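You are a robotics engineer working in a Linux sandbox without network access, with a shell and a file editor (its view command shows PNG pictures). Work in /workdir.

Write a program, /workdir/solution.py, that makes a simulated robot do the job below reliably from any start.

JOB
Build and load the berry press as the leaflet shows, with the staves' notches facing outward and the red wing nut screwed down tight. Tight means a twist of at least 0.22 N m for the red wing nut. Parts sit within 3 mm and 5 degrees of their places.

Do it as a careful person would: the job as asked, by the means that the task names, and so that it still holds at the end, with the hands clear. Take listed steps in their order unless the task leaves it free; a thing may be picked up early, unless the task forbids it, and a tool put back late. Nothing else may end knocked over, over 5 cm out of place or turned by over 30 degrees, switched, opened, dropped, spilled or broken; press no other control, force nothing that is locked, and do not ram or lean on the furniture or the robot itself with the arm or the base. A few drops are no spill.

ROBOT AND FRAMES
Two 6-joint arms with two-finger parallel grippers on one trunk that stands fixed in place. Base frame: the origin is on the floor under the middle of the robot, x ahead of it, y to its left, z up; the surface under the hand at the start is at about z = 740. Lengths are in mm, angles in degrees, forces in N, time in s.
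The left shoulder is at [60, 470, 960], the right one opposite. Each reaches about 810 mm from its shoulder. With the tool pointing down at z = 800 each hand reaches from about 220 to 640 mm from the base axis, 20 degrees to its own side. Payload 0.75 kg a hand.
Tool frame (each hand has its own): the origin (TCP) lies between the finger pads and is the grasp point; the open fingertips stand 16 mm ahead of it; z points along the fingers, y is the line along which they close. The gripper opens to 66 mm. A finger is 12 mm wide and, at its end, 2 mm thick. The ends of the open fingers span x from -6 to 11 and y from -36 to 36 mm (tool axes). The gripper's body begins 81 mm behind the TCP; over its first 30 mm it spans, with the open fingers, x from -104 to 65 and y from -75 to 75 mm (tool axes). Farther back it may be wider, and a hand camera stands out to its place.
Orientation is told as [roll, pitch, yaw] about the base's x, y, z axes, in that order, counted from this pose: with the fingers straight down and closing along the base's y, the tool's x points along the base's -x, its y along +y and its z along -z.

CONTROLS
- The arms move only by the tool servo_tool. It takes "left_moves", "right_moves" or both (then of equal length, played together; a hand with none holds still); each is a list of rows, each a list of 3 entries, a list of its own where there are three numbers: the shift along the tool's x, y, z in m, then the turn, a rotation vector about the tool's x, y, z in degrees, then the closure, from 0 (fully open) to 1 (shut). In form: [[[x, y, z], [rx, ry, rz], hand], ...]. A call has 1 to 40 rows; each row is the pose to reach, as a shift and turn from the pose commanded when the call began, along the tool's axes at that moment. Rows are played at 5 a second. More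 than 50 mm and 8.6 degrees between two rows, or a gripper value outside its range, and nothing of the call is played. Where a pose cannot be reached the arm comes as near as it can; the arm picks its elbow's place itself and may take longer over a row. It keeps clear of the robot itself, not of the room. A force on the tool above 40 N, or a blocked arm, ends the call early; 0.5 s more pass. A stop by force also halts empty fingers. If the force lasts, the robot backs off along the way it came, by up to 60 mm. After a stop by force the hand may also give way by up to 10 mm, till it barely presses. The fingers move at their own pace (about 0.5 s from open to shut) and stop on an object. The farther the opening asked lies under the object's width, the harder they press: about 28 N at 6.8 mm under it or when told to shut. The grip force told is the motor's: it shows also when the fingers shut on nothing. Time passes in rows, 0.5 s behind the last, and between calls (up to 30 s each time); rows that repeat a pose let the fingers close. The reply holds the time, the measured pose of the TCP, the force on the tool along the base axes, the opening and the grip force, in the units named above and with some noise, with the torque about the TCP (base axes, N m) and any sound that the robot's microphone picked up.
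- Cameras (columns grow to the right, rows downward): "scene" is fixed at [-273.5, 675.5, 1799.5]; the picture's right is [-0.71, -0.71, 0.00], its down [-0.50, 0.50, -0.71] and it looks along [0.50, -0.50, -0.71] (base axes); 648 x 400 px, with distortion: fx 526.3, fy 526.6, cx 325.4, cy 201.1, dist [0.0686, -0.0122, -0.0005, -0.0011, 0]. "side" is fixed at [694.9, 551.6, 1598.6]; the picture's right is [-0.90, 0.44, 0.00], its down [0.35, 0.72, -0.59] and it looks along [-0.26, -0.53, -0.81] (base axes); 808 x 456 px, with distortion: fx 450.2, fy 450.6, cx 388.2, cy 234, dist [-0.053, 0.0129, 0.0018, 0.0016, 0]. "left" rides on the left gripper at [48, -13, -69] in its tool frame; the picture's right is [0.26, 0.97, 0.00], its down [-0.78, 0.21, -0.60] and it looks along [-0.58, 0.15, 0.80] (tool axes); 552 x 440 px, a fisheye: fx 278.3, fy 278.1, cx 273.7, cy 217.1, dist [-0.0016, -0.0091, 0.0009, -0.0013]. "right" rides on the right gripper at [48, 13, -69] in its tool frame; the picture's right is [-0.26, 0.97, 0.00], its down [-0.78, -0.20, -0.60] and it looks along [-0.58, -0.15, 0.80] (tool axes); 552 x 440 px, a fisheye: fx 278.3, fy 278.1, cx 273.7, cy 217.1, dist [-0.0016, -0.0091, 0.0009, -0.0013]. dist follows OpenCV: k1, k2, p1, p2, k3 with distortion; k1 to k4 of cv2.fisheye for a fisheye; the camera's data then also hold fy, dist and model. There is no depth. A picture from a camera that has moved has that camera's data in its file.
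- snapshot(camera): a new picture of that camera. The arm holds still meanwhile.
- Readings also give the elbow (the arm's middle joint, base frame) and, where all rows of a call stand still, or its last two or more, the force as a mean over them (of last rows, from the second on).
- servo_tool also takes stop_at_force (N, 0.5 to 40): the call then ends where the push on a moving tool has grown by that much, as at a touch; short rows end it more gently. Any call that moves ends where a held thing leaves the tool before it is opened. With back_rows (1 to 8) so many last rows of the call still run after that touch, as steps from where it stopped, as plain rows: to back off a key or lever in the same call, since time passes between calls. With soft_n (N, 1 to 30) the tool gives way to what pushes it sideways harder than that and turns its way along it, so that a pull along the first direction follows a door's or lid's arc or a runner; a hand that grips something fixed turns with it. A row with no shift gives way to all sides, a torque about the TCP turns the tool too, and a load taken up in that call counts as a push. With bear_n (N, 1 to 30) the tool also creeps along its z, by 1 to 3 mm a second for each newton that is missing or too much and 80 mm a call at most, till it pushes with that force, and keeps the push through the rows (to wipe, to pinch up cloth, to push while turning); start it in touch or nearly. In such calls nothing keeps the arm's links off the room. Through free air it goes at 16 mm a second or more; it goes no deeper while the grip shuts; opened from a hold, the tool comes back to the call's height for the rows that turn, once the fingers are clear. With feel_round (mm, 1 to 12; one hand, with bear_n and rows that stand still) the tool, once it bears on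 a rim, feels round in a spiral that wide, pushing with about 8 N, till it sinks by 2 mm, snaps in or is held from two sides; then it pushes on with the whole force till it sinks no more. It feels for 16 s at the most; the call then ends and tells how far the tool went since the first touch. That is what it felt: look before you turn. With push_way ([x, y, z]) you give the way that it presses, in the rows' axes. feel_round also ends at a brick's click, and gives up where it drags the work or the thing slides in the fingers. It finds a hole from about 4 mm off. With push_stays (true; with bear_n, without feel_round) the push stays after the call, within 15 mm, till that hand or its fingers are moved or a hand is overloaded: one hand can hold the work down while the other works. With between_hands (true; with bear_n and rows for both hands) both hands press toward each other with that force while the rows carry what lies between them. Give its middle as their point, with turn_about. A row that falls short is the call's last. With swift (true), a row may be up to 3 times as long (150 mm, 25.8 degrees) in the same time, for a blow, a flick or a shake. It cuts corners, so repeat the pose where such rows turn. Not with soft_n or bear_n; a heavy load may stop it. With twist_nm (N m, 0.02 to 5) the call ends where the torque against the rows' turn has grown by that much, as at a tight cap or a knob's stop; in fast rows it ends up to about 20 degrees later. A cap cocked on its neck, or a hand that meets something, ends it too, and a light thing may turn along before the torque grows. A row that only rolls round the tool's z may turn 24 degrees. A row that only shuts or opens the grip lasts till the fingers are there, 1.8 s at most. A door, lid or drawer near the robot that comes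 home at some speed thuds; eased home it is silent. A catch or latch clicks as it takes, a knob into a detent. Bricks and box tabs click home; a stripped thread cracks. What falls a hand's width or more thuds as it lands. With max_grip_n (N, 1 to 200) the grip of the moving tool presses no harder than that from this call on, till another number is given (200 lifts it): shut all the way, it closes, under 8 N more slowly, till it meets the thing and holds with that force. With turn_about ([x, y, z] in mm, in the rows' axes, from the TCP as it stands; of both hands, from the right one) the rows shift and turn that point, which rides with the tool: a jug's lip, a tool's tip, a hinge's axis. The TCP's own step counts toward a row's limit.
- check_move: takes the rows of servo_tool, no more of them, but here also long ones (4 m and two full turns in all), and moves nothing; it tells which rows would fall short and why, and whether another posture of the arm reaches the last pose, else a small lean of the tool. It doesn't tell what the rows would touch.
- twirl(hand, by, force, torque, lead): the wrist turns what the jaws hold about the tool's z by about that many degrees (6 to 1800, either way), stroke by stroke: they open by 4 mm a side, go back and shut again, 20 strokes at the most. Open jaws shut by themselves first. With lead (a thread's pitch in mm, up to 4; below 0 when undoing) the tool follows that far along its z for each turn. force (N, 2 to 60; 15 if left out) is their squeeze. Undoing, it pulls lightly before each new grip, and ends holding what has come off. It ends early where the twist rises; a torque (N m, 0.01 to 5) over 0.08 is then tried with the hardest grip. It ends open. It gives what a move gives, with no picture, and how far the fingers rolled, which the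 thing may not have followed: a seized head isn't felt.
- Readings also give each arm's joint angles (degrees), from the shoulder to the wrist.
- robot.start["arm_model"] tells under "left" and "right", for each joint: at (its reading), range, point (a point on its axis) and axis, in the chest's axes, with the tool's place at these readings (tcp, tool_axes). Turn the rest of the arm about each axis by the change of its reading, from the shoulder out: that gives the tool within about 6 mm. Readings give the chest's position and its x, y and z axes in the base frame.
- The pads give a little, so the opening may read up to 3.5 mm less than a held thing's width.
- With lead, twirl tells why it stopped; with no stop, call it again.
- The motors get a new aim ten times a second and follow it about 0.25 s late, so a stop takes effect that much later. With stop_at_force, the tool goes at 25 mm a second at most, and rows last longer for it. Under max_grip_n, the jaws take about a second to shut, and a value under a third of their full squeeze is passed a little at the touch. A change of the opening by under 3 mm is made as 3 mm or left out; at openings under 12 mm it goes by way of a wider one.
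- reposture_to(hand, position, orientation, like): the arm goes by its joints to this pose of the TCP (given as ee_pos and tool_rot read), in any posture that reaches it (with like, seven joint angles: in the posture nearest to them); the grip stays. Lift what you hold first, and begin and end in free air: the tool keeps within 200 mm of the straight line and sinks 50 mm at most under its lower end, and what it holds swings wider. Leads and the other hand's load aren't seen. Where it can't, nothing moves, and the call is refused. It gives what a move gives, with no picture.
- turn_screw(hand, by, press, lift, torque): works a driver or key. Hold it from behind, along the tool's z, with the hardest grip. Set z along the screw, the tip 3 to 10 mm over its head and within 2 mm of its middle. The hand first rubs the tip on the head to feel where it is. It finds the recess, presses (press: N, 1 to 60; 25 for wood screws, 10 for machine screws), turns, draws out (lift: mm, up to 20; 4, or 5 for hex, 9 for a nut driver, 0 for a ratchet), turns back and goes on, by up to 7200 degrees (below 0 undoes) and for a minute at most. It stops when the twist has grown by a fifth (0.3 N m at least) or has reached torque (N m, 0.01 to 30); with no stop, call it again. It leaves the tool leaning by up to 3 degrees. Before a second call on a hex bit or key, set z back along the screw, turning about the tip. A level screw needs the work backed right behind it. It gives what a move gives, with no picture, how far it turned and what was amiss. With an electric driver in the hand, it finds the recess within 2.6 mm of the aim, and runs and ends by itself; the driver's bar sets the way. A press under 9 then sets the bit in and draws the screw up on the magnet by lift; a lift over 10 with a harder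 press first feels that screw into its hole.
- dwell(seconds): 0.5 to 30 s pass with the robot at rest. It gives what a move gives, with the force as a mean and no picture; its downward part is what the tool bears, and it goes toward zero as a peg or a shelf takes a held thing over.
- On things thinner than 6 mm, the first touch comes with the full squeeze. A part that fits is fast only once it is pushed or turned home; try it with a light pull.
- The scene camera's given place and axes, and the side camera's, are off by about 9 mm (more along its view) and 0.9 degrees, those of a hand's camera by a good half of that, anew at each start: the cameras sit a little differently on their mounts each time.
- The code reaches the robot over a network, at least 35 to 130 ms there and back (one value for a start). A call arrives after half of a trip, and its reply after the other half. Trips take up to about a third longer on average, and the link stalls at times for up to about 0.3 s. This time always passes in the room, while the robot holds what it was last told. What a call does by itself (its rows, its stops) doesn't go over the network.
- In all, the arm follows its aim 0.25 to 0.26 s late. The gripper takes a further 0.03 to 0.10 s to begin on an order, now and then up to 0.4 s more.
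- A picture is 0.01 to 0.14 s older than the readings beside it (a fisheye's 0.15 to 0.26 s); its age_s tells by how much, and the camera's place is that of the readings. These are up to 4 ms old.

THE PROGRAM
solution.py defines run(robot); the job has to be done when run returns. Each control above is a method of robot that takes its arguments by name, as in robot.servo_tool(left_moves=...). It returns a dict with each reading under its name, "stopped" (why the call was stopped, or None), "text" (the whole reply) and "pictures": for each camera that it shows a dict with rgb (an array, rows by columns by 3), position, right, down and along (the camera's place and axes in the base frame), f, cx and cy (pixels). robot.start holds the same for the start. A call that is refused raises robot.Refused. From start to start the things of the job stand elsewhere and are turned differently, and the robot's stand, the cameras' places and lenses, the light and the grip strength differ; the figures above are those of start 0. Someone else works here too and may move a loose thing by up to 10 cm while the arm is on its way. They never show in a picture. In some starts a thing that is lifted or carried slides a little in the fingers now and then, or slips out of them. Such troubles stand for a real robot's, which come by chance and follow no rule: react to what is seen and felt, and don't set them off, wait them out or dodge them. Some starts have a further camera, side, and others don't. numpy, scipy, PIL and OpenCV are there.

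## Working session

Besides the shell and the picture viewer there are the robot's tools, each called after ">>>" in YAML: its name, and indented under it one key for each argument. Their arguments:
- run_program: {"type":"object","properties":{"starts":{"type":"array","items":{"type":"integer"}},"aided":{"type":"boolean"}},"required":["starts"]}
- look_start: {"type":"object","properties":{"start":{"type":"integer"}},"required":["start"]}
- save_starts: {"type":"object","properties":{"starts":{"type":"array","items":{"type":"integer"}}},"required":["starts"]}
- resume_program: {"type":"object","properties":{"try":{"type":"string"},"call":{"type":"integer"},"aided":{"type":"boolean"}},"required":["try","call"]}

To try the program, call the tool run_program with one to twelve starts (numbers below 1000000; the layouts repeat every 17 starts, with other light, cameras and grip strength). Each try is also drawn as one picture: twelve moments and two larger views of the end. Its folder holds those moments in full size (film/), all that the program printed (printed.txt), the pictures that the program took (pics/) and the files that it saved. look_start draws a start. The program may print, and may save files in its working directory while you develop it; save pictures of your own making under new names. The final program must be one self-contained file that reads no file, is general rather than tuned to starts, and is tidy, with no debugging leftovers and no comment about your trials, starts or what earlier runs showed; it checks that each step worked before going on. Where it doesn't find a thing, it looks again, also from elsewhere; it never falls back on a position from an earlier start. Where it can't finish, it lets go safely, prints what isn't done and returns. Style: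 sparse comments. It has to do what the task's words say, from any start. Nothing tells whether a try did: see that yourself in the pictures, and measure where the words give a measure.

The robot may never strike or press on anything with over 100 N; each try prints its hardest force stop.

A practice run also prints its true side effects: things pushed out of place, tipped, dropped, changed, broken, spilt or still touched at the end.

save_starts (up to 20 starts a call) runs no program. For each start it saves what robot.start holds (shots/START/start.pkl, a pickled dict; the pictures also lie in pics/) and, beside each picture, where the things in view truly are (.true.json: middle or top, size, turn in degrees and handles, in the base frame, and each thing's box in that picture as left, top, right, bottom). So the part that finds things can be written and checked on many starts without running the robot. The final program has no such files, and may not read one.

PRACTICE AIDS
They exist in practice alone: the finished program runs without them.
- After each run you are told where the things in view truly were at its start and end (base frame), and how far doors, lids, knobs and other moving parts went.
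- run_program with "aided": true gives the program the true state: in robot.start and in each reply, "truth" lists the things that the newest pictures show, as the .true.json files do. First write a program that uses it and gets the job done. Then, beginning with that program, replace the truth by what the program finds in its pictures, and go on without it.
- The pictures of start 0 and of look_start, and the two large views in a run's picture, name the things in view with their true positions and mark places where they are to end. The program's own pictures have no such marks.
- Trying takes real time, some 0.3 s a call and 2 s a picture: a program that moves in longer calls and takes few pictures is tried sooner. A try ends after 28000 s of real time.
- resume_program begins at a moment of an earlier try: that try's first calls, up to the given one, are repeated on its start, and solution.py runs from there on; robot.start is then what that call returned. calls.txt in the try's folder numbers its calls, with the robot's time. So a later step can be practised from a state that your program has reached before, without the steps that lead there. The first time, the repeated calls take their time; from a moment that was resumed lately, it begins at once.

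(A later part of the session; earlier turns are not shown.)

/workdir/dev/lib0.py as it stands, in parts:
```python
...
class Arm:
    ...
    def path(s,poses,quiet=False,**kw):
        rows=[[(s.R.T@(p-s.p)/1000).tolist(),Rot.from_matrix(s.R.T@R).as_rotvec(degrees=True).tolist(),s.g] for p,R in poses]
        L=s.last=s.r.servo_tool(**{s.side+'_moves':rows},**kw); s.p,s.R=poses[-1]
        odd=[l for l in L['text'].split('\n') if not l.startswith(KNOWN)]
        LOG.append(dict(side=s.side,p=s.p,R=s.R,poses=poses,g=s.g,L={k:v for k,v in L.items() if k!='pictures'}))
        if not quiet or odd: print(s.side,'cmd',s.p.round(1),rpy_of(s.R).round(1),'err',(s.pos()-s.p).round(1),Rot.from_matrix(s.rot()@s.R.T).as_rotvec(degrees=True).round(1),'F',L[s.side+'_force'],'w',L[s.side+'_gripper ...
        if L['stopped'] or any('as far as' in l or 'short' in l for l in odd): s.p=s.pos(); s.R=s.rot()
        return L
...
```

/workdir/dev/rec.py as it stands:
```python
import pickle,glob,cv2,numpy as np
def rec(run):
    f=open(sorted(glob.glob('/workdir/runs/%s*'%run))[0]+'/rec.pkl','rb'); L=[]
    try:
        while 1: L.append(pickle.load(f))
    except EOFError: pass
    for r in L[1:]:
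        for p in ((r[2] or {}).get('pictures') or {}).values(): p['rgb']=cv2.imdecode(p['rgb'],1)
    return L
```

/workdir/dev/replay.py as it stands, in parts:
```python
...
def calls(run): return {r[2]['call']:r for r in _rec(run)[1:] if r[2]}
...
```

```bash
cd /workdir; cat src/60_hands.py
```

```text
# ---------------------------------------------------------------- handling

GENTLE = (7, 3)
NUDGE = 3.0  # the lift with which a seated part is set right
RECOIL = 1.3  # a hoop that droops from one lug comes back toward the hand as it settles
SLACK = {BAG: 6, HOOP: 4}  # the fingers may open no wider between these and the staves


class Snagged(Exception):
    """The held part can't go on into its seat as it is."""


class Handler(Planner):
    rack_known = False

    def roomy(self, arm, T):
        return self.relief().room(apply(T, hand_cloud(arm.side, OPEN))) >= 7.5

    def landmarks(self, wanted):
        """The seated parts and the doubt about each; they help to place the camera where they hide the base."""
        return {t: (0.7, 0.7, 0.5, 0.7, 0.7, 1) for t in self.things if t.seat and wanted}

    def pick(self, thing, arm, grasp, T, rise):
        """Looks at a part from just behind the grasp and takes it; False if it isn't as expected."""
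        kind, twist = thing.kind, inv(thing.T) @ T
        hover = T @ grasp.entry @ pose(z=-BACK)
        opening = OPEN if abs(wrap(yaw_of(twist), kind.period)) > 1 else grasp.opening
        wide = OPEN if self.roomy(arm, hover) else opening
        if abs(arm.width - wide) > 4:
            arm.open(wide)
        self.travel(arm, hover)
        if not self.sight(arm, thing) or max(gap(T, thing.T @ twist)) > 12:
            thing.failures[arm.side, grasp] += 0.5
            return False
        if thing.amiss and not thing.seat.play and not thing.seat.rejects(inv(self.base) @ thing.T):
            log('fine after all', kind.name, thing.seat.error(inv(self.base) @ thing.T), true_error(self, thing))  #D
            thing.amiss = False
            return False
        goal = thing.T @ twist @ grasp.entry
        near = goal @ pose(z=-28)
        arm.closure = 1 - opening / OPEN
        arm.follow(arm.line(goal @ pose(z=-38)) + arm.line(near, goal @ pose(z=-38)))
        arm.settle(near, within=1.2)
        arm.move(goal, GENTLE)
        arm.settle(goal, within=1.8)
        arm.close(200)
        log('gripped', arm.width, grasp.width, arm.reply[arm.side + '_grasp_force'], change(goal, arm.tool))  #D
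        if kind is STAVE and grasp.width < 12 < arm.width < 15:
            arm.open(17)
            arm.move(shifted(arm.tool, 5 * EZ), GENTLE)
            arm.close(200)
            log('gripped again', arm.width, change(goal, arm.tool))  #D
        if not -4.5 < arm.width - grasp.width < 3.5:
            thing.failures[arm.side, grasp] += 1
            self.release(arm, opening)
            return False
        off = offset(inv(arm.tool) @ thing.T @ twist @ grasp.T) * [1, 0, 1, 0, 1, 0]
        arm.held, arm.grasp, arm.grip, arm.girth = thing, grasp, motion(off) @ inv(grasp.T), arm.width
        thing.seat, thing.amiss, thing.jammed = None, False, False
        arm.move(shifted(arm.tool, rise * EZ), GENTLE, rest=0)
        return True

    def sight(self, arm, thing):
        """Measures a part's pose from near by; False if it isn't there."""
        kind = thing.kind
        mates = [t for t in self.of(kind)
                 if norm(t.T[:3, 3] - thing.T[:3, 3]) < 110 and bool(t.seat) == bool(thing.seat)]
        loose = (1.5, 1.5, 0, 1, 1, 2) if kind is STAVE else (6, 6, 0, 0, 0, 6)
        doubt = (1.5, 1.5, 0.5, 1, 1, 3) if thing.seat else loose
        doubts = self.landmarks(kind is HOOP and thing.seat) | {t: TUMBLED if t.tumbled else doubt for t in mates}
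        view, bodies = self.look(arm, doubts, bool(thing.seat), 26)
        if kind is STAVE and not self.rack_known:
            self.rack_known = True
            self.flip_staves()
            flipped = self.look(arm, {t: doubt for t in mates}, False, 26, arm.view(view.pic))[1]
            log('rack', [round(sum(b[t].score for t in mates), 1) for b in (bodies, flipped)])  #D
            if sum(flipped[t].score - bodies[t].score for t in mates) > 0:
                return False
            self.flip_staves()
        good = merit(view, bodies[thing])
        log('sight', kind.name, 'score %.2f merit %.2f' % (bodies[thing].score, good), bodies[thing].d, change(arm.tool, view.tool))  #D
        if bodies[thing].score < 0.35 or (good < 0.08 and not thing.seat and not thing.tumbled):
            if (not thing.seat or bodies[thing].score < 0.25) and not self.holder():
                self.lose(thing)
            return False
        arm.adopt(view)
        thing.T, thing.shaken = bodies[thing].T, False
        return True

    def flip_staves(self):
        for thing in self.of(STAVE):
            thing.T = thing.T @ pose(yaw=180)

    def aim(self, arm, goal, seat, reach=6):
        """Looks at the held part and its seat; returns the tool pose that puts the one in the other."""
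        if not self.register(arm, self.landmarks(seat.kind not in (BAG, STAVE)), reach):
            self.find_base()
            raise Snagged
        arm.bias = 0.8 * arm.bias + 0.2 * arm.offset
        if arm.askew:
            raise Snagged
        return goal @ inv(arm.grip)

    def align(self, arm, goal, seat, height):
        """Steadies the held part that high over its goal, by eye; returns the tool pose at the goal."""
        for _ in range(3):
            T = goal @ inv(arm.grip)
            arm.settle(lean_to_reach(arm.side, shifted(T, height * EZ), arm.grip[:3, 3]), arm.grip[:3, 3], 0.7)
            T = self.aim(arm, goal, seat)
            d = arm.miss(shifted(T, height * EZ), arm.grip[:3, 3])
            log('gate', d)  #D
            if norm(d[:2]) < 1.1 and norm(d[3:]) < 2.2:
                break
        return T

    def present(self, arm, goal, seat, stray):
        """Brings the held part to rest just over its seat's mouth; returns the tool pose at the goal's level."""
        frame, depth, gate = self.base @ seat.at, seat.depth, 8 if seat.narrow else 4
        start, goal = (frame @ shift @ inv(frame) @ goal for shift in (seat.aside, seat.mouth @ pose(*stray)))
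        self.travel(arm, lean_to_reach(arm.side, shifted(start @ inv(arm.grip), (depth + 16) * EZ), arm.grip[:3, 3]))
        T = self.aim(arm, goal, seat, 16)
        over, low = (lean_to_reach(arm.side, shifted(T, (depth + h) * EZ), arm.grip[:3, 3]) for h in (14, gate))
        arm.follow(arm.line(over) + arm.line(low, over), GENTLE)
        return self.align(arm, goal, seat, depth + gate)

    @staticmethod
    def sink(arm, T, height, most=np.inf):
        """Lowers the held part straight down to that height over its goal; returns the height it has reached."""
        arm.move(shifted(arm.tool, max(arm.miss(T, arm.grip[:3, 3])[2] + height, -most) * EZ), CREEP, rest=1)
        log('sunk to', height, arm.miss(T, arm.grip[:3, 3]), arm.force)  #D
        return -arm.miss(T, arm.grip[:3, 3])[2]

    def creep(self, arm, T, height):
        """Lowers the held part in small steps, and keeps it on its line."""
        for _ in range(int((-arm.miss(T, arm.grip[:3, 3])[2] - height) / 3) + 2):
            reached = self.sink(arm, T, height, 3)
            if reached < height + 1:
                break
            arm.steer(shifted(T, reached * EZ), arm.grip[:3, 3], 0.7)

    def lower(self, arm, goal, seat, stray):
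        """Takes the held part down to its goal."""
        if seat.play and max(gap(arm.tool @ arm.grip, goal)) < 12:
            ahead = unit((goal - arm.tool)[:3, 3] * [1, 1, 0]) * RECOIL * (seat.kind is HOOP)
            return self.bed(arm, shifted(goal, ahead), seat, NUDGE)
        T = self.present(arm, goal, seat, stray)
        grip = arm.grip
        if seat.narrow:
            self.creep(arm, T, seat.depth - 1)
        for height in seat.stages:
            reached = self.sink(arm, T, height)
            if reached > height + 7:
                raise Snagged
            if seat.kind is BOARD:
                self.look(arm)
                if gap(grip, arm.grip)[1] > 5:
                    raise Snagged
                arm.steer(shifted(T, reached * EZ), arm.grip[:3, 3], 0.9)
        if seat.play and not seat.fall:
            self.bed(arm, goal, seat, min(seat.stages) - 1)
        elif not any(self.sink(arm, T, seat.fall - 2) < seat.fall + limit for limit in (1.5, seat.proud + 0.5)):
            raise Snagged
        arm.held.jammed = seat.kind is HOOP  # the inner finger tips staves inward; easing the hoop by a lug frees them

    def bed(self, arm, goal, seat, height):
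        """The last millimetres into a seat that doesn't guide the part."""
        T = self.align(arm, goal, seat, height)
        height = self.sink(arm, T, 0.5)
        if height > 6.5:
            raise Snagged
        arm.settle(shifted(T, height * EZ), arm.grip[:3, 3], 0.8)

    def stand(self, arm, goal):
        """Takes the held part down to a place on the table."""
        self.travel(arm, lean_to_reach(arm.side, shifted(goal @ inv(arm.grip), 18 * EZ), arm.grip[:3, 3]))
        self.look(arm)
        T, point = goal @ inv(arm.grip), arm.grip[:3, 3]
        arm.settle(lean_to_reach(arm.side, shifted(T, 8 * EZ), point), point, 3)
        if not any(self.sink(arm, T, -2) < limit for limit in (1.5, 14)):
            raise Snagged

    def put(self, arm, goal, seat, stray=(0, 0)):
        """Sets the held part down; where it hangs, backs off and returns False."""
        thing = arm.held
        try:
            if seat:
                self.lower(arm, goal, seat, stray)
            else:
                self.stand(arm, goal)
        except Snagged:
            log('SNAGGED', gap(inv(arm.grasp.T), arm.grip))  #D
            arm.sag, low = SAG, apply(arm.tool @ arm.grip, thing.kind.shape.skin(4))[:, 2].min()
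            arm.move(shifted(arm.tool, max(0, goal[2, 3] + clearance(seat) + 5 - low) * EZ), GENTLE)
            return False
        thing.T, thing.seat = goal if seat else thing.kind.settled(goal), seat
        self.release(arm, min(arm.width + SLACK.get(thing.kind, OPEN), arm.grasp.opening + 2))
        if seat:
            self.inspect(arm, thing)
        elif thing.tumbled and thing.kind in TIPPING:
            thing.shaken = True
            self.lose(thing)
        return True

    def set_aside(self, arm):
        """Puts the held part on a free spot of the table."""
        kind, relief, grasp = arm.held.kind, self.relief(arm.held), copy(arm.grasp)
        for grasp.T, most in product((inv(arm.grip), arm.grasp.T), (4, 12)):
            for T in self.spots(kind, relief, partial(handiness, SHOULDER[arm.side], arm.tool[:3, 3])):
                cost, goal = station(arm.side, kind, T, grasp, relief, LIFT)
                if cost < most + (lean_of(grasp.T @ DOWN) / 30) ** 2:
                    arm.grip = inv(grasp.T)
                    return self.put(arm, goal, None)
        return False

    def hand_over(self, giver, meeting, grasp):
        """Holds a part out for the other hand to take; the hand that is left empty draws back."""
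        thing, taker = giver.held, next(arm for arm in self.arms.values() if arm is not giver)
        self.travel(giver, meeting @ inv(giver.grip))
        self.look(giver)
        thing.T, self.busy = giver.tool @ giver.grip, taker
        if any(self.pick(thing, taker, grasp, thing.T, 0) for _ in range(2)):
            self.busy = giver
            self.release(giver, giver.grasp.opening)

    def drag_free(self, thing):
        """Draws a part that can't be gripped out into the open, with the shut fingertips on its back."""
        move = self.dragging(thing)
        if move:
            arm, touch, shift = move
            middle, thing.drags = apply(thing.T, thing.kind.middle), thing.drags + 1
            self.travel(arm, touch @ pose(z=-BACK))
            if self.sight(arm, thing):
                press = shifted(touch, apply(thing.T, thing.kind.middle) - middle - 6 * EZ)
                arm.close(200)
                arm.settle(shifted(press, 20 * EZ), within=1.5)
                arm.follow(arm.line(press) + arm.line(shifted(press, shift), press), CREEP)
                self.release(arm, 14)
                thing.shaken = True
                self.lose(thing)
        return move

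    def release(self, arm, opening):
        arm.ease()
        arm.open(opening)
        hover = arm.tool @ pose(z=-BACK)
        arm.move(hover, (10, 3), rest=0)
        if self.roomy(arm, hover):
            arm.open()

    def inspect(self, arm, thing):
        """Measures how a part and its mate sit in their seats, and marks those that have to be set again."""
        pic = arm.picture()
        view, bodies = self.look(arm, {thing: (2, 2, 3, 3, 3, 3)}, True, 12, arm.view(pic))
        error = thing.seat.error(inv(self.base) @ bodies[thing].T)
        log('PLACED', thing.kind.name, 'score %.2f' % bodies[thing].score, error)  #D
        mates = [thing]
        if thing.seat.play and error[2] < 4:
            mates = [t for t in self.of(thing.kind) if t.seat]
            for t in mates:
                t.T = pose(*t.T[:2, 3], TABLE + t.seat.at[2, 3], yaw_of(t.T))
            doubts = self.landmarks(thing.kind is HOOP) | {t: (2, 2, 0, 0, 0, 3) for t in mates}
            view, bodies = self.look(arm, doubts, True, 12, arm.view(pic))
        arm.adopt(view)
        for t in mates:
            if t is thing or bodies[t].score > 0.55:
                t.T = bodies[t].T
                t.amiss = t.jammed or t.seat.rejects(inv(self.base) @ t.T) or bodies[t].score < 0.3
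            log('seated' if t is thing else 'mate', t.kind.name, 'score %.2f' % bodies[t].score, t.seat.error(inv(self.base) @ t.T), 'AMISS' * bool(t.amiss), true_error(self, t))  #D
        if thing.kind is STAVE and not thing.amiss:
            thing.T = self.base @ thing.seat.at
        if thing.kind is HOOP and self.wedged(arm, pic):
            thing.amiss = thing.jammed = True
        if thing.seat.play and error[2] < 4 and not thing.jammed:
            self.gauge(thing.kind)

    def gauge(self, kind):
        """Measures the seated parts of a kind from several sides, and marks those that have to be set again."""
        errors = {t: [] for t in self.of(kind) if t.seat and t.seat.error(inv(self.base) @ t.T)[2] < 4}
        doubts = self.landmarks(True) | {t: (2, 2, 0, 0, 0, 3) for t in errors}
        arm, goals = self.vantages(apply(self.base, LOAD * EZ))
        for goal in goals:
            self.travel(arm, goal)
            if arm.width < OPEN - 4:
                arm.open()
            view = self.look(arm, doubts, True, 20)[0]
            arm.adopt(view)
            view, bodies = self.look(arm, doubts, True, 8, arm.view(view.pic))
            for t in errors:
                log('view', kind.name, SEATS[kind].index(t.seat), '%.2f %.2f %.0f' % (view.score, bodies[t].score, bodies[t].count), t.seat.error(inv(self.base) @ bodies[t].T)[[0, 1, 4]])  #D
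                if view.score > 0.4 and bodies[t].score > 0.35:
                    errors[t].append(t.seat.error(inv(self.base) @ bodies[t].T))
        for t, seen in errors.items():
            if len(seen) > 1:
                x, y, _, _, spin = np.mean(seen, 0)
                t.T = self.base @ t.seat.at @ pose(x, y, 0, spin)
                t.amiss = t.jammed or t.seat.rejects(inv(self.base) @ t.T)
            log('gauged', kind.name, SEATS[kind].index(t.seat), len(seen), t.seat.error(inv(self.base) @ t.T)[[0, 1, 4]], 'AMISS' * bool(t.amiss), true_error(self, t))  #D

    def wedged(self, arm, pic):
        """Whether the hoop holds a stave tipped inward, where it would stand in the way of the boards."""
        staves, top = [t for t in self.of(STAVE) if t.seat], np.array([0, -7, 95])
        bodies = self.look(arm, {t: (0.3, 1, 0.3, 2, 0.5, 0.5) for t in staves}, True, 10, arm.view(pic))[1]
        leans = [top[1] - apply(inv(t.T) @ bodies[t].T, top)[1] for t in staves if bodies[t].score > 0.4]
        log('leans', np.array(leans))  #D
        return max(leans, default=0) > 2.5

    def recover(self, arm):
        """After a move that was cut short: lifts the hand clear, and finds the part again if it has fallen."""
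        thing = arm.held
        dropped = thing and arm.width < arm.girth / 2
        log('RECOVER', thing and thing.kind.name, 'held' * bool(arm.held), 'dropped' * bool(dropped), arm.tool[:3, 3], arm.width)  #D
        arm.sync()
        if dropped:
            T, arm.held, thing.shaken = arm.tool @ arm.grip, None, True
            free = [seat for seat in SEATS[thing.kind] if all(t.seat is not seat for t in self.things)]
            thing.seat = next((seat for seat in free if norm((T - self.base @ seat.at)[:2, 3]) < 15), None)
            thing.T = pose(*T[:2, 3], TABLE + thing.seat.at[2, 3] if thing.seat else thing.kind.level, yaw_of(T))
        elif not arm.held:
            arm.open(max(arm.width, 14))
        arm.move(lean_to_reach(arm.side, shifted(arm.tool, 30 * EZ), np.zeros(3)), GENTLE)
        if dropped:
            arm.move(lean_to_reach(arm.side, shifted(arm.tool, 40 * EZ), np.zeros(3)))
            arm.open()
            if thing.seat:
                self.inspect(arm, thing)
                thing.amiss = True
            else:
                self.lose(thing)
```

```bash
cd /workdir; cat src/70_job.py; cat dev/ds.py
```

```text
# ---------------------------------------------------------------- the job

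TURNING = Grasp((0, 0, 15), 0, 0, 33.2, 16, pad=(0, 0, 8))
PITCH, SEATED, TWIST = 2.3, 181.2, 0.35
ROLL, RISE = 168.0, 26.0


class Builder(Handler):
    tight = False

    def draw_base(self):
        for _ in range(8):
            side, shift, hindrances = self.better_place()
            log('base at', offset(self.base), 'awkward', self.awkwardness(self.base[:3, 3]), 'shift', side, shift)  #D
            if shift is None:
                return
            if hindrances:
                self.carry(self.clearing(hindrances[0], shift), hindrances[0].kind)
                continue
            arm, T = self.arms[side], self.rim_grasp(side, shift)
            self.travel(arm, T @ pose(z=-60))
            if not self.check_base(arm):
                self.find_base()
                continue
            arm.open(15)
            arm.move(T @ pose(z=-24))
            arm.settle(T @ pose(z=-20), within=1)
            arm.move(T, CREEP)
            arm.close(200)
            log('rim', change(T, arm.tool))  #D
            self.drag(arm, shift)
            arm.open(13)
            arm.sag = SAG
            arm.move(arm.tool @ pose(z=-70))
            arm.open()
            if not self.place_base(arm):
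                self.find_base()

    def drag(self, arm, shift):
        """Draws the base by its rim, keeping the fingers from climbing out."""
        start, moved = arm.tool, np.zeros(3)
        aim = shifted(start, -10 * EZ)
        for _ in range(20):
            if (shift - moved) @ unit(shift) < 5 or arm.width < 2:
                break
            last, aim = aim, shifted(aim, (shift - moved) * min(1, 20 / norm(shift - moved)))
            arm.sag = SAG
            try:
                arm.follow(arm.line(aim, last), (3, 2), rest=0)
                aim = shifted(aim, np.clip(0.5 * (arm.force[2] - 1), -5, 5) * EZ)
            except Slipped:
                aim = shifted(start, change(start, arm.tool)[:3] * [1, 1, 0] - 8 * EZ)
            moved = change(start, arm.tool)[:3] * [1, 1, 0]
            log('drag', change(start, arm.tool), change(arm.tool, aim)[:3], arm.width, arm.force)  #D
        arm.sag = SAG
        arm.follow([joints(arm.side, shifted(start, moved))], CREEP)
        self.base = shifted(self.base, moved)

    def carry(self, move, kind):
        if not move:
            raise Unfinished('no way was found to move the ' + kind.name)
        thing, arm, grasp, T, goal, seat, relay = move
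        log('move', arm.side, (GRASPS[kind] + RIGHTING[kind]).index(grasp), 'lean %.0f' % lean_of(T @ grasp.T @ DOWN), T[:3, 3], goal[:3, 3], bool(seat))  #D
        base, rise = self.base, clearance(thing.seat)
        if seat and seat.play and thing.seat is seat:
            goal = min((goal @ pose(yaw=a) for a in range(0, 360, kind.period)), key=lambda G: gap(G, T)[1])
            rise = NUDGE + 5 * thing.jammed
        for attempt in range(8):
            try:
                if not self.holder() and (attempt or not self.pick(thing, arm, grasp, T, rise)):
                    return
                if relay and not attempt:
                    self.hand_over(arm, *relay)
                if attempt > 4 or not arm.held or (seat and (arm.askew or self.base is not base)):
                    done = self.set_aside(self.holder())
                else:
                    done = self.put(arm, goal, seat, polar(135 * attempt, 1.2 * (attempt > 0))[:2])
                if done:
                    return
            except Slipped:
                self.recover(self.busy)
            thing.failures[arm.side, grasp] += 0.5
        raise Unfinished('the ' + kind.name + ' could not be put down')

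    def rescue(self, things, seat):
        """A move for one of some fallen parts, the highest first."""
        for thing in sorted(things, key=lambda t: -t.points()[:, 2].max()):
            move = (lean_of(thing.T) < 30 and self.plan([thing], seat)) or self.righting(thing) or self.passing(thing)
            if move:
                return move
        return None

    def advance(self, things, seat):
        """Does the next thing toward filling a seat. Fallen parts come first if they lie at the press, else last."""
        standing, fallen = [t for t in things if not t.tumbled], [t for t in things if t.tumbled]
        move = self.rescue(filter(self.at_press, fallen), seat) or (standing and self.plan(standing, seat))
        if not move and self.missing:
            while self.missing:
                self.find(self.missing.pop())
            return
        move = move or self.rescue([t for t in fallen if not self.at_press(t)], seat)
        stuck = (t for t in things if t.drags < 3 and (t.tumbled or (t.T[2, 3] < TABLE + 2 and not self.takes(t))))
        if move or not any(map(self.drag_free, stuck)):
            self.carry(move, seat.kind)

    def fill(self, seats):
        """Fills seats of one kind, the farthest first, and sets again what sits badly."""
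        kind, resets = seats[0].kind, Counter()
        seats = sorted(seats, key=lambda s: -norm((self.base @ s.at)[:3, 3] - SHOULDER['left']))
        for _ in range(18 + 4 * len(seats)):
            done = [t.seat for t in self.of(kind) if t.seat and (not t.amiss or resets[t.seat] > 3)]
            seat = next((s for s in seats if s not in done), None)
            if seat is None:
                return
            there = [t for t in self.of(kind) if t.seat is seat]
            resets[seat] += len(there)
            self.advance(there or [t for t in self.of(kind) if t.seat not in seats[:seats.index(seat)]], seat)
        raise Unfinished('the ' + kind.name + ' would not go into its place')

    def hub(self, arm, nut):
        """The tool's pose on the nut that leaves the wrist the longest stroke."""
        poses = [pose(*self.base[:2, 3], nut.T[2, 3], yaw_of(nut.T) + a) @ TURNING.T for a in (0, 180)]
        return min(poses, key=lambda T: (joints(arm.side, T)[5] - arm.offset[5] + ROLL) % 360)

    def sight_nut(self, arm, nut):
        """Measures how high the nut stands on the spindle and how it is turned."""
        pic, fits = arm.picture(), []
        for spin in (0, 60, -60):
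            body = Body(NUT.parts, pose(*self.base[:2, 3], nut.T[2, 3], yaw_of(nut.T) + spin), (0.5, 0.5, 4, 1, 1, 20))
            swing(arm.view(pic), body, [[0], [0], span(6, 2), [0], [0], span(32, 4)])
            nut.T, expected = body.T, nut.T
            view, bodies = self.look(arm, {nut: (0.5, 0.5, 3, 1, 1, 6)}, True, 12, arm.view(pic))
            fits.append((bodies[nut].score, view, bodies[nut].T))
            nut.T = expected
            log('nut %.2f' % bodies[nut].score, offset(inv(self.base) @ bodies[nut].T), body.d[[2, 5]], bodies[nut].d[[2, 5]])  #D
            if bodies[nut].score > 0.45:
                break
        _, view, nut.T = max(fits, key=first)
        arm.adopt(view)

    def stroke(self, arm, nut):
        """Turns the nut on as far as the wrist goes; True if the twist has risen to the mark."""
        arm.roll(joints(arm.side, self.hub(arm, nut))[5] - (arm.q + arm.offset)[5], 23)
        self.sight_nut(arm, nut)
        goal = self.hub(arm, nut)
        spin = joints(arm.side, goal)[5] - (arm.q + arm.offset)[5]
        if abs(spin) > 5:
            arm.roll(spin, 23)
        arm.settle(goal @ pose(z=-RISE), within=1)
        arm.move(goal, GENTLE)
        arm.settle(goal, within=1)
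        arm.close(200)
        start, tight = arm.q[5], False
        try:
            if abs(arm.width - TURNING.width) < 4:
                arm.roll(ROLL - start, 3 if nut.T[2, 3] < TABLE + SEATED + 4 else 12, twist_nm=TWIST)
        except Slipped as why:
            tight = 'torque' in str(why)
        log('stroke', arm.q[5] - start, arm.width, change(goal, arm.tool)[:3], arm.force, arm.reply[arm.side + '_wrist_torque'], tight)  #D
        nut.T = shifted(nut.T @ pose(yaw=start - arm.q[5]), PITCH * (start - arm.q[5]) / 360 * EZ)
        if not arm.synced:
            arm.sync()
        arm.ease()
        arm.open(TURNING.opening)
        arm.move(shifted(arm.tool, RISE * EZ), (10, 3), rest=0)
        return tight

    def screw(self):
        nut, = self.of(NUT)
        arm = self.arms[nearer(self.base[:3, 3])]
        arm.open(TURNING.opening)
        self.travel(arm, lean_to_reach(arm.side, self.hub(arm, nut) @ pose(z=-RISE), np.zeros(3)))
        stops = 0
        for _ in range(30):
            try:
                stops = (stops + 1) * (self.stroke(arm, nut) and nut.T[2, 3] < TABLE + SEATED + 4)
                if stops == 2:
                    self.sight_nut(arm, nut)  #D
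                    self.tight = True
                    return
            except Slipped:
                self.recover(arm)
        raise Unfinished('the wing nut would not come tight')

    def persist(self, step, *arguments):
        """Takes a step up again after a move of it was cut short."""
        for attempt in range(4):
            try:
                if attempt and self.busy:
                    self.recover(self.busy)
                    if self.holder() and not self.set_aside(self.holder()):
                        continue
                return step(*arguments)
            except Slipped as reason:
                why = reason
        raise Unfinished('the arm was stopped: %s' % why)

    def build(self):
        for step in (self.survey, self.draw_base):
            if step.__name__ in self.__dict__.setdefault('passed', []): continue  #D
            self.persist(step)
            self.passed.append(step.__name__); mark(self, step.__name__)  #D
        for kind, seats in SEATS.items():
            self.persist(self.fill, seats)
            if kind is BOARD:
                self.persist(self.gauge, HOOP)
                self.persist(self.fill, SEATS[HOOP])
            mark(self, seats[0].kind.name)  #D
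        self.persist(self.screw)

    def undone(self):
        good = [t.seat for t in self.things if not t.amiss]
        steps = ['seating the ' + kind.name for kind, seats in SEATS.items() if any(seat not in good for seat in seats)]
        return steps + ['tightening the wing nut'] * (not self.tight)

    def leave(self):
        """Lets go of what is held and takes the hands away."""
        arm = self.busy
        for _ in range(3 if arm else 0):
            try:
                if arm.held:
                    load = apply(arm.tool @ arm.grip, arm.held.kind.shape.skin(4))
                    arm.move(shifted(arm.tool, -self.relief(arm.held).drop(load) * EZ), CREEP)
                    self.release(arm, arm.width + 8)
                return self.park(arm)
            except (Slipped, arm.robot.Refused):
                arm.sync()
                arm.open(arm.width + 8)


def run(robot):
    builder = Builder(robot)
    builder = revive(builder)  #D
    try:
        builder.build()
    except Exception as reason:
        log(_tb.format_exc())  #D
        print('Stopped:', reason)
    builder.leave()
    print('Not done: ' + ', '.join(builder.undone()) if builder.undone() else 'The press is built and screwed down.')
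"""ds.py RUN side [n]: running mean of reading - command (joint degrees) and events"""
from replay import *
run,side=sys.argv[1:3]; n=int(sys.argv[3]) if len(sys.argv)>3 else 14; C=calls(run); rows=[]
for c,r in sorted(C.items()):
    if r[0]=='snapshot' and r[1]['camera']==side:
        a=state(run,c).arms[side]; rows.append(np.r_[c,a.q-a.command,change(forward(side,a.command+SAG),forward(side,a.q))[:3]])
rows=np.array(rows); np.set_printoptions(precision=1)
for i in range(0,len(rows),n): print(int(rows[i,0]),rows[i:i+n,1:].mean(0))
print([(c,r[0][:4],(r[2].get('stopped') or 'reach')[:22]) for c,r in C.items() if r[0]=='reposture_to' or r[2].get('stopped') or 'reach' in r[2]['text']])
```

```bash
cd /workdir; ls -d runs/* 2>/dev/null | tail -3; ls; cat dev/replay.py; python3 dev/ds.py 040_start223 left 6 2>&1 | tail -60
```

```text
runs/040_start226
runs/040_start227
runs/040_start228
build.py
dev
lg
pics
runs
shots
solution.py
src
start0
tmp
"""state(run,call) -> builder at that checkpoint, whose arms' picture() gives the recorded one"""
from tools import *
from rec import rec as _rec
import functools,time
use(globals()); exec(open('/workdir/dev/harness.py').read())
def log(*a): print(*['%.2f'%x if isinstance(x,(float,np.floating)) else x for x in a])
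SHOWN=[]
def overlay(view,bodies,s=2,label=''):
    B=list(bodies.values()) if isinstance(bodies,dict) else bodies; th=solids(view,B); G=[]
    for b in B:
        for sh,at in b.parts if b.seen else ():
            t=Trace(view,sh,b.placed(view)@at,th); G+=[(t.uv[t.rim],(0,255,255) if b.held else (0,0,255)),(t.uv[~t.rim],(255,255,0) if b.held else (255,0,255))]
    return draw(view.pic['rgb'],G,s=s,label=label)
def show(view,bodies): SHOWN.append((view,bodies))
def out(L,cols=2,crop=None,s=1):
    if os.path.exists('/workdir/tmp/a.png'): os.remove('/workdir/tmp/a.png')
    if crop: L=[a[crop[1]:crop[3],crop[0]:crop[2]] for a in L]
    grid([cv2.resize(a,None,fx=s,fy=s,interpolation=cv2.INTER_AREA) for a in L],cols)
@functools.lru_cache(3)
def calls(run): return {r[2]['call']:r for r in _rec(run)[1:] if r[2]}
class Fake(_Rec):
    start=pickle.load(open('/workdir/shots/0/start.pkl','rb'))
    def __init__(s,run,call): s.run,s.call=run,call
    def snapshot(s,camera): return calls(s.run)[s.call][2]
def state(run,call):
    global RESUME
    RESUME=sorted(glob.glob('/workdir/runs/%s*'%run))[0]+'/ck/%d.pkl'%call
    b=revive(Builder(Fake(run,call)))
    try: b.arm=b.arms[calls(run)[call][1]['camera']]
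    except KeyError: pass
    return b
6 [ 0.1  0.7  0.7  0.1 -0.  -0.1 -0.4  1.5  0.9]
32 [0.1 0.4 0.7 0.  0.  0.  0.6 0.8 4.1]
70 [ 0.1  1.3  0.3  0.1 -0.   0.1  1.5  0.6 -1.2]
88 [ 0.1  0.5  0.4  0.2 -0.   0.2  2.5 -0.2  4.7]
113 [ 0.2  1.   0.5  0.  -0.   0.2  1.6  1.4  0.6]
126 [ 0.   1.3  0.6  0.1 -0.2 -0.   0.9  0.2 -2.7]
158 [ 0.1  1.4  0.5 -0.  -0.2  0.   1.   0.  -2.8]
192 [ 0.1  1.8  0.5  0.  -0.1  0.   0.8  1.  -6.2]
220 [ 0.   1.3  0.3  0.   0.1 -0.2  1.  -0.2 -0.3]
247 [ 0.1  0.8  0.8 -0.  -0.3  0.   0.8  0.9  0.6]
274 [ 0.1  0.8  0.4  0.1 -0.1 -0.   1.7  0.2  2.6]
304 [ 0.1  1.   0.7  0.1 -0.1 -0.1  0.5  1.  -0.1]
334 [ 0.2  1.   0.5 -0.  -0.   0.1  1.5  1.5 -0.4]
363 [ 0.2  1.4  0.7 -0.1 -0.1  0.2  0.7  1.6 -3. ]
382 [ 0.2  0.5  0.5 -0.1  0.  -0.1  1.3  0.4  4.7]
432 [ 0.2  1.4  0.2 -0.   0.3  0.   1.2  0.7 -1.5]
449 [ 0.3  0.7  0.3 -0.2  0.1  0.5  2.3  0.7  4. ]
519 [ 0.4  0.9 -0.2 -0.2  0.4  0.7  3.7  0.1  5.4]
540 [ 0.5  1.3 -0.4  0.1  0.5  0.6  4.5  2.   3.2]
553 [ 0.7  1.2 -0.2 -0.1  0.4  0.8  5.   1.8  3.2]
581 [ 0.8  1.5 -1.1 -0.2  0.8  0.8  7.2  0.6  3.5]
616 [ 0.5  1.6 -0.7  0.   0.6  0.5  5.1  1.5  1.6]
656 [ 0.6  2.  -0.7 -0.1  0.5  0.6  5.4  1.4 -1.4]
673 [ 0.4  1.7 -0.8 -0.   0.7  0.5  4.7  0.8  1.1]
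708 [ 0.7  2.  -0.9 -0.1  0.7  0.9  6.   1.7 -0.5]
733 [ 0.5  1.7 -0.7 -0.1  0.6  0.5  5.1  1.3  1.1]
782 [ 0.6  2.  -0.6 -0.1  0.5  0.6  5.4  1.7 -1.9]
795 [ 0.4  2.  -0.9 -0.   0.7  0.4  5.   0.7 -0.4]
827 [ 0.6  1.6 -0.7  0.   0.6  0.6  5.4  1.6  1.7]
860 [ 0.6  1.9 -0.6 -0.1  0.4  0.7  5.3  1.4 -1.3]
926 [ 0.1  0.4  0.2 -0.1  0.1  0.1  2.1 -2.3  6.3]
970 [ 0.1  1.2  0.4  0.   0.  -0.   1.1  0.3 -0.4]
989 [ 0.   1.1  0.5  0.1 -0.  -0.   0.5  0.3  0. ]
1014 [ 0.1  1.2  0.1  0.   0.1  0.1  2.1 -0.6  0.9]
1053 [ 0.   1.3  0.4  0.1  0.1  0.   1.2 -1.4 -1.5]
1102 [-0.   1.5  0.5  0.  -0.1  0.2  0.5 -0.5 -4. ]
1157 [-0.   1.8  0.5  0.   0.   0.3  0.4 -0.4 -6. ]
1215 [-0.   1.8  0.5 -0.   0.1  0.3  0.1 -0.2 -6.2]
[(1, 'repo', 'reach'), (3, 'repo', 'reach'), (464, 'serv', 'stopped in row 6 (righ'), (465, 'repo', 'reach'), (568, 'serv', 'stopped in row 7 (righ'), (569, 'repo', 'reach'), (930, 'serv', 'reach'), (931, 'repo', 'reach'), (932, 'repo', 'reach'), (941, 'serv', 'reach'), (942, 'repo', 'reach'), (943, 'repo', 'reach'), (949, 'serv', 'reach'), (950, 'repo', 'reach'), (951, 'repo', 'reach'), (1257, 'serv', 'stopped in row 19 (lef'), (1258, 'repo', 'reach'), (1268, 'serv', 'stopped in row 8 (left'), (1269, 'repo', 'reach')]
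```

```bash
cd /workdir; python3 - <<'E'
import sys; sys.path.insert(0,'dev')
from replay import *
C=calls('040_start223')
for c in (1,3,465,569,931,932,1258):
    r=C[c]; print(c,r[1]); print(r[2]['text'][:700]); print()
E
```

```text
1 {'hand': 'left', 'position': [372.7706555899614, 326.55448149808444, 1124.5439789455875], 'orientation': [-0.36608558755129555, -0.6547695826023149, -0.0008442571894289228]}
clock: 0.8
left_ee_pos: [374.2, 325.9, 1115.4]
left_tool_rot: [0.3, 0.8, 0.0]
left_force: [3.5, -1.0, -1.7]
left_wrist_torque: [0.07, -0.09, 0.01]
left_gripper_width: 66.0
left_grasp_force: 0.1
left_joint angles: [24.6, -1.1, 0.0, 80.7, 0.1, 101.2, 24.6]
left_elbow: [109.2, 448.0, 1261.0]
right_ee_pos: [288.7, 5.1, 1045.3]
right_tool_rot: [-1.2, 0.6, 0.2]
right_force: [1.4, 1.3, 1.2]
right_wrist_torque: [-0.24, 0.06, 0.01]
right_gripper_width: 66.0
right_grasp_force: 0.0
right_joint angles: [64.3, 45.4, 0.0, 21.6, 0.0, 114.3, 64.1]
right_elbow: [171.1, -240.1, 1127.9]
chest position: [0.1, 0.0, 960.0]
chest axes: [[1.0, 0.0, 0.0], [0.0, 1.0, 0.0], [0.0, 0.0, 1.0]]

3 {'hand': 'right', 'position': [288.43256876252934, 4.735998614309906, 1055.9019587635487], 'orientation': [0.33945687612838665, -0.19857276518497233, 0.20378668285274953]}
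clock: 3.2
left_ee_pos: [313.9, 514.4, 1064.4]
left_tool_rot: [0.4, -0.9, 10.0]
left_force: [6.8, 1.1, 3.7]
left_wrist_torque: [0.0, 0.31, -0.01]
left_gripper_width: 66.0
left_grasp_force: 0.1
left_joint angles: [-9.6, -19.8, 0.0, 109.5, -0.4, 89.5, 0.3]
left_elbow: [15.0, 462.1, 1262.0]
right_ee_pos: [289.1, 5.6, 1044.8]
right_tool_rot: [-1.1, 0.5, 0.2]
right_force: [-0.2, -0.1, 0.1]
right_wrist_torque: [0.07, 0.13, 0.06]
right_gripper_width: 66.0
right_grasp_force: 0.1
right_joint angles: [64.3, 45.4, 0.0, 21.8, 0.0, 114.1, 64.0]
right_elbow: [171.1, -240.1, 1127.9]
chest position: [0.1, 0.0, 960.0]
chest axes: [[1.0, 0.0, 0.0], [0.0, 1.0, 0.0], [0.0, 0.0, 1.0]]

465 {'hand': 'right', 'position': [466.62821030940984, -84.53450297703543, 839.2011399005569], 'orientation': [-3.801880793764152, -10.888067111151111, 38.26527342662585]}
clock: 769.9
left_ee_pos: [309.1, 517.2, 1065.5]
left_tool_rot: [3.8, 0.6, 6.3]
left_force: [-0.9, 0.8, -0.7]
left_wrist_torque: [0.1, 0.0, -0.01]
left_gripper_width: 65.7
left_grasp_force: 0.0
left_joint angles: [-7.8, -19.7, 0.0, 109.3, -3.8, 90.9, -1.6]
left_elbow: [14.9, 464.0, 1262.0]
right_ee_pos: [463.0, -88.3, 826.0]
right_tool_rot: [-4.0, -9.3, 38.3]
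right_force: [0.1, -0.4, -1.2]
right_wrist_torque: [0.15, 0.01, 0.0]
right_gripper_width: 0.0
right_grasp_force: 22.8
right_joint angles: [45.3, 43.0, 0.0, 69.8, -6.0, 58.7, 10.0]
right_elbow: [234.9, -294.1, 1139.2]
chest position: [0.1, 0.0, 960.0]
chest axes: [[1.0, 0.0, 0.0], [0.0, 1.0, 0.0], [0.0, 0.0, 1.0]]

569 {'hand': 'right', 'position': [370.93233030828645, 61.351985554869735, 820.4409782405766], 'orientation': [-3.925122211701625, -23.338742054633634, 46.91772375517154]}
clock: 938.2
left_ee_pos: [311.7, 518.8, 1063.8]
left_tool_rot: [4.2, 0.8, 6.4]
left_force: [0.7, 0.0, 0.1]
left_wrist_torque: [-0.02, 0.18, 0.0]
left_gripper_width: 66.0
left_grasp_force: 0.0
left_joint angles: [-7.7, -19.0, 0.0, 109.1, -4.2, 90.7, -1.4]
left_elbow: [18.9, 463.9, 1262.9]
right_ee_pos: [368.4, 56.5, 805.9]
right_tool_rot: [-4.4, -21.8, 47.1]
right_force: [-3.3, -6.5, -1.7]
right_wrist_torque: [0.24, -0.1, 0.04]
right_gripper_width: 0.0
right_grasp_force: 22.7
right_joint angles: [62.9, 49.5, 0.0, 63.9, -13.7, 47.6, 24.2]
right_elbow: [180.9, -233.0, 1110.2]
chest position: [0.1, 0.0, 960.0]
chest axes: [[1.0, 0.0, 0.0], [0.0, 1.0, 0.0], [0.0, 0.0, 1.0]]

931 {'hand': 'left', 'position': [243.04898223744084, 51.56543145304843, 801.1673426541845], 'orientation': [2.5339549452124817, -0.030637330808854144, -50.5059763154789]}
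clock: 1500.2
left_ee_pos: [240.6, 57.8, 790.3]
left_tool_rot: [3.1, 1.5, -50.5]
left_force: [-1.8, 2.6, -1.7]
left_wrist_torque: [-0.15, -0.08, 0.01]
left_gripper_width: 66.0
left_grasp_force: 0.0
left_joint angles: [67.4, 34.8, 0.0, 92.7, -3.0, 54.9, 18.6]
left_elbow: [145.0, 267.1, 1171.9]
right_ee_pos: [305.7, -522.1, 1063.1]
right_tool_rot: [-4.0, 1.9, -9.8]
right_force: [4.8, -0.6, 0.6]
right_wrist_torque: [-0.1, -0.19, 0.02]
right_gripper_width: 66.0
right_grasp_force: 0.0
right_joint angles: [-8.8, -19.2, 0.0, 109.3, -4.0, 91.9, 0.8]
right_elbow: [18.0, -463.9, 1263.0]
chest position: [0.1, 0.0, 960.0]
chest axes: [[1.0, 0.0, 0.0], [0.0, 1.0, 0.0], [0.0, 0.0, 1.0]]

932 {'hand': 'left', 'position': [243.14888418897914, 51.658004639628416, 800.8642493073239], 'orientation': [2.6332782975763114, -0.03043119150216179, -50.50598583200104]}
clock: 1501.0
left_ee_pos: [240.6, 57.6, 790.4]
left_tool_rot: [3.1, 1.5, -50.5]
left_force: [-0.7, 2.9, -2.2]
left_wrist_torque: [-0.16, -0.09, 0.0]
left_gripper_width: 66.0
left_grasp_force: 0.0
left_joint angles: [67.4, 34.8, 0.0, 92.7, -3.0, 54.9, 18.6]
left_elbow: [145.0, 267.1, 1171.9]
right_ee_pos: [305.6, -522.1, 1063.1]
right_tool_rot: [-4.0, 1.9, -9.8]
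right_force: [4.3, 0.2, -0.6]
right_wrist_torque: [-0.08, -0.18, 0.01]
right_gripper_width: 66.0
right_grasp_force: 0.0
right_joint angles: [-8.8, -19.2, 0.0, 109.3, -4.0, 91.9, 0.8]
right_elbow: [17.8, -463.0, 1262.9]
chest position: [0.1, 0.0, 960.0]
chest axes: [[1.0, 0.0, 0.0], [0.0, 1.0, 0.0], [0.0, 0.0, 1.0]]

1258 {'hand': 'left', 'position': [451.49925054418395, 176.31860718458856, 955.5540474025046], 'orientation': [2.626257955643382, 2.471225442250768, -78.1447538626286]}
clock: 2031.3
left_ee_pos: [449.5, 177.9, 943.8]
left_tool_rot: [1.6, 3.7, -78.2]
left_force: [-3.2, 2.7, 0.2]
left_wrist_torque: [-0.33, -0.16, -0.01]
left_gripper_width: 32.5
left_grasp_force: 26.4
left_joint angles: [38.4, 28.9, 0.0, 70.8, -3.7, 82.1, -39.4]
left_elbow: [215.1, 348.1, 1193.9]
right_ee_pos: [304.5, -521.3, 1065.4]
right_tool_rot: [-4.2, 1.6, -9.8]
right_force: [0.2, 0.4, -0.7]
right_wrist_torque: [-0.03, -0.02, 0.02]
right_gripper_width: 65.4
right_grasp_force: 0.0
right_joint angles: [-8.6, -19.7, 0.0, 109.3, -4.1, 92.1, 1.0]
right_elbow: [16.0, -463.0, 1263.1]
chest position: [0.1, 0.0, 960.0]
chest axes: [[1.0, 0.0, 0.0], [0.0, 1.0, 0.0], [0.0, 0.0, 1.0]]
```

```bash
cd /workdir; cat dev/dg.py | head -40; python3 dev/dg.py 040 2>&1 | cut -c1-260 | tail -50
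```

```text
"""dg.py RUN : digest of events per start"""
import sys,glob,re,os
for d in sorted(glob.glob('/workdir/runs/%s*'%sys.argv[1])):
    if not os.path.exists(d+'/log.txt'): continue
    ev=[]; k=''; n=0
    for l in open(d+'/log.txt'):
        m=re.match(r'\[(\d+) \d+\] (.*)',l)
        if not m: continue
        c,t=m[1],re.sub(r' +',' ',m[2])
        if t.startswith('plan'): k=re.match(r'plan (.*?) \d',t)[1].split()[-1]
        e=None
        if t.startswith('SNAGGED'): e='snag'
        elif t.startswith('RECOVER'): e='DROP' if 'dropped' in t else 'recover'
        elif t.startswith('LOST'): e='LOST-'+re.match(r'LOST (.*?) \[',t)[1].split()[-1]
        elif t.startswith('STOPPED') and 'torque' not in t: e='STOP('+('force' if 'force' in t else 'left' if 'left the' in t else t[20:50])+')'
        elif t.startswith('SHORT'): e='short'
        elif 'TRIES' in t: e='tries%s(%s)'%(re.search(r'TRIES (\d+)',t)[1],t.split()[1])
        elif 'AMISS' in t: e='amiss'
        elif t.startswith('NO FREE'): e='noroute'
        elif t.startswith('REFUSED'): e='REFUSED'
        elif t.startswith('RIGHT'): e='RIGHT'
        elif t.startswith('gripped again'): e='regrip'
        elif t.startswith('stroke'): n+=1; last=t
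        elif t.startswith('END'): e='real'+t.split()[-1]; k=''
        if e: ev.append('%s:%s@%s'%(k,e,c))
    p=[l.strip() for l in open(d+'/printed.txt') if 'Not fin' in l or 'Error' in l]
    print(os.path.basename(d)[4:],'strokes',n,' '.join(ev),p or '')
start214 strokes 13 :STOP(force)@72 bag:amiss@102 bag:amiss@113 bag:amiss@177 bag:amiss@188 stave:snag@313 hoop:amiss@456 board:snag@535 board:amiss@631 board:amiss@631 board:amiss@643 board:amiss@643 board:amiss@662 board:amiss@672 block:amiss@805 nut:STOP(le
start217 strokes 14 :STOP(ow 9 (left hand): the arm was )@72 hoop:STOP(left)@381 hoop:DROP@381 hoop:amiss@386 hoop:LOST-hoop@388 hoop:RIGHT@404 hoop:LOST-hoop@414 hoop:RIGHT@463 hoop:amiss@513 board:STOP(left)@565 board:DROP@565 board:LOST-board@569 board:RIGH
start219 strokes 13 bag:amiss@130 bag:amiss@141 bag:amiss@166 bag:amiss@176 bag:amiss@196 bag:amiss@206 bag:amiss@230 hoop:amiss@475 board:amiss@646 :real2286@971 
start222 strokes 14 bag:amiss@171 bag:amiss@171 bag:amiss@182 stave:snag@486 hoop:STOP(left)@565 hoop:DROP@565 hoop:LOST-hoop@569 hoop:amiss@602 :real2691@1103 
start223 strokes 14 hoop:amiss@350 board:STOP(left)@464 board:DROP@464 board:LOST-board@468 board:amiss@536 block:STOP(left)@568 block:DROP@568 block:LOST-block@572 block:amiss@663 block:amiss@673 block:amiss@704 block:amiss@714 block:amiss@782 block:amiss@793
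start226 strokes 14 hoop:amiss@361 block:amiss@636 block:amiss@647 block:amiss@678 block:amiss@688 nut:STOP(left)@775 nut:DROP@775 nut:LOST-nut@779 :real2422@994 
start227 strokes 13 bag:amiss@87 bag:amiss@98 stave:STOP(left)@225 stave:DROP@225 stave:LOST-stave@229 stave:RIGHT@384 stave:RIGHT@400 hoop:amiss@456 board:snag@612 nut:snag@796 :real2407@972 
start228 strokes 13 bag:amiss@98 bag:amiss@109 hoop:amiss@418 board:LOST-board@504 plate:STOP(left)@644 plate:DROP@644 plate:LOST-plate@648 :real2174@865 
```

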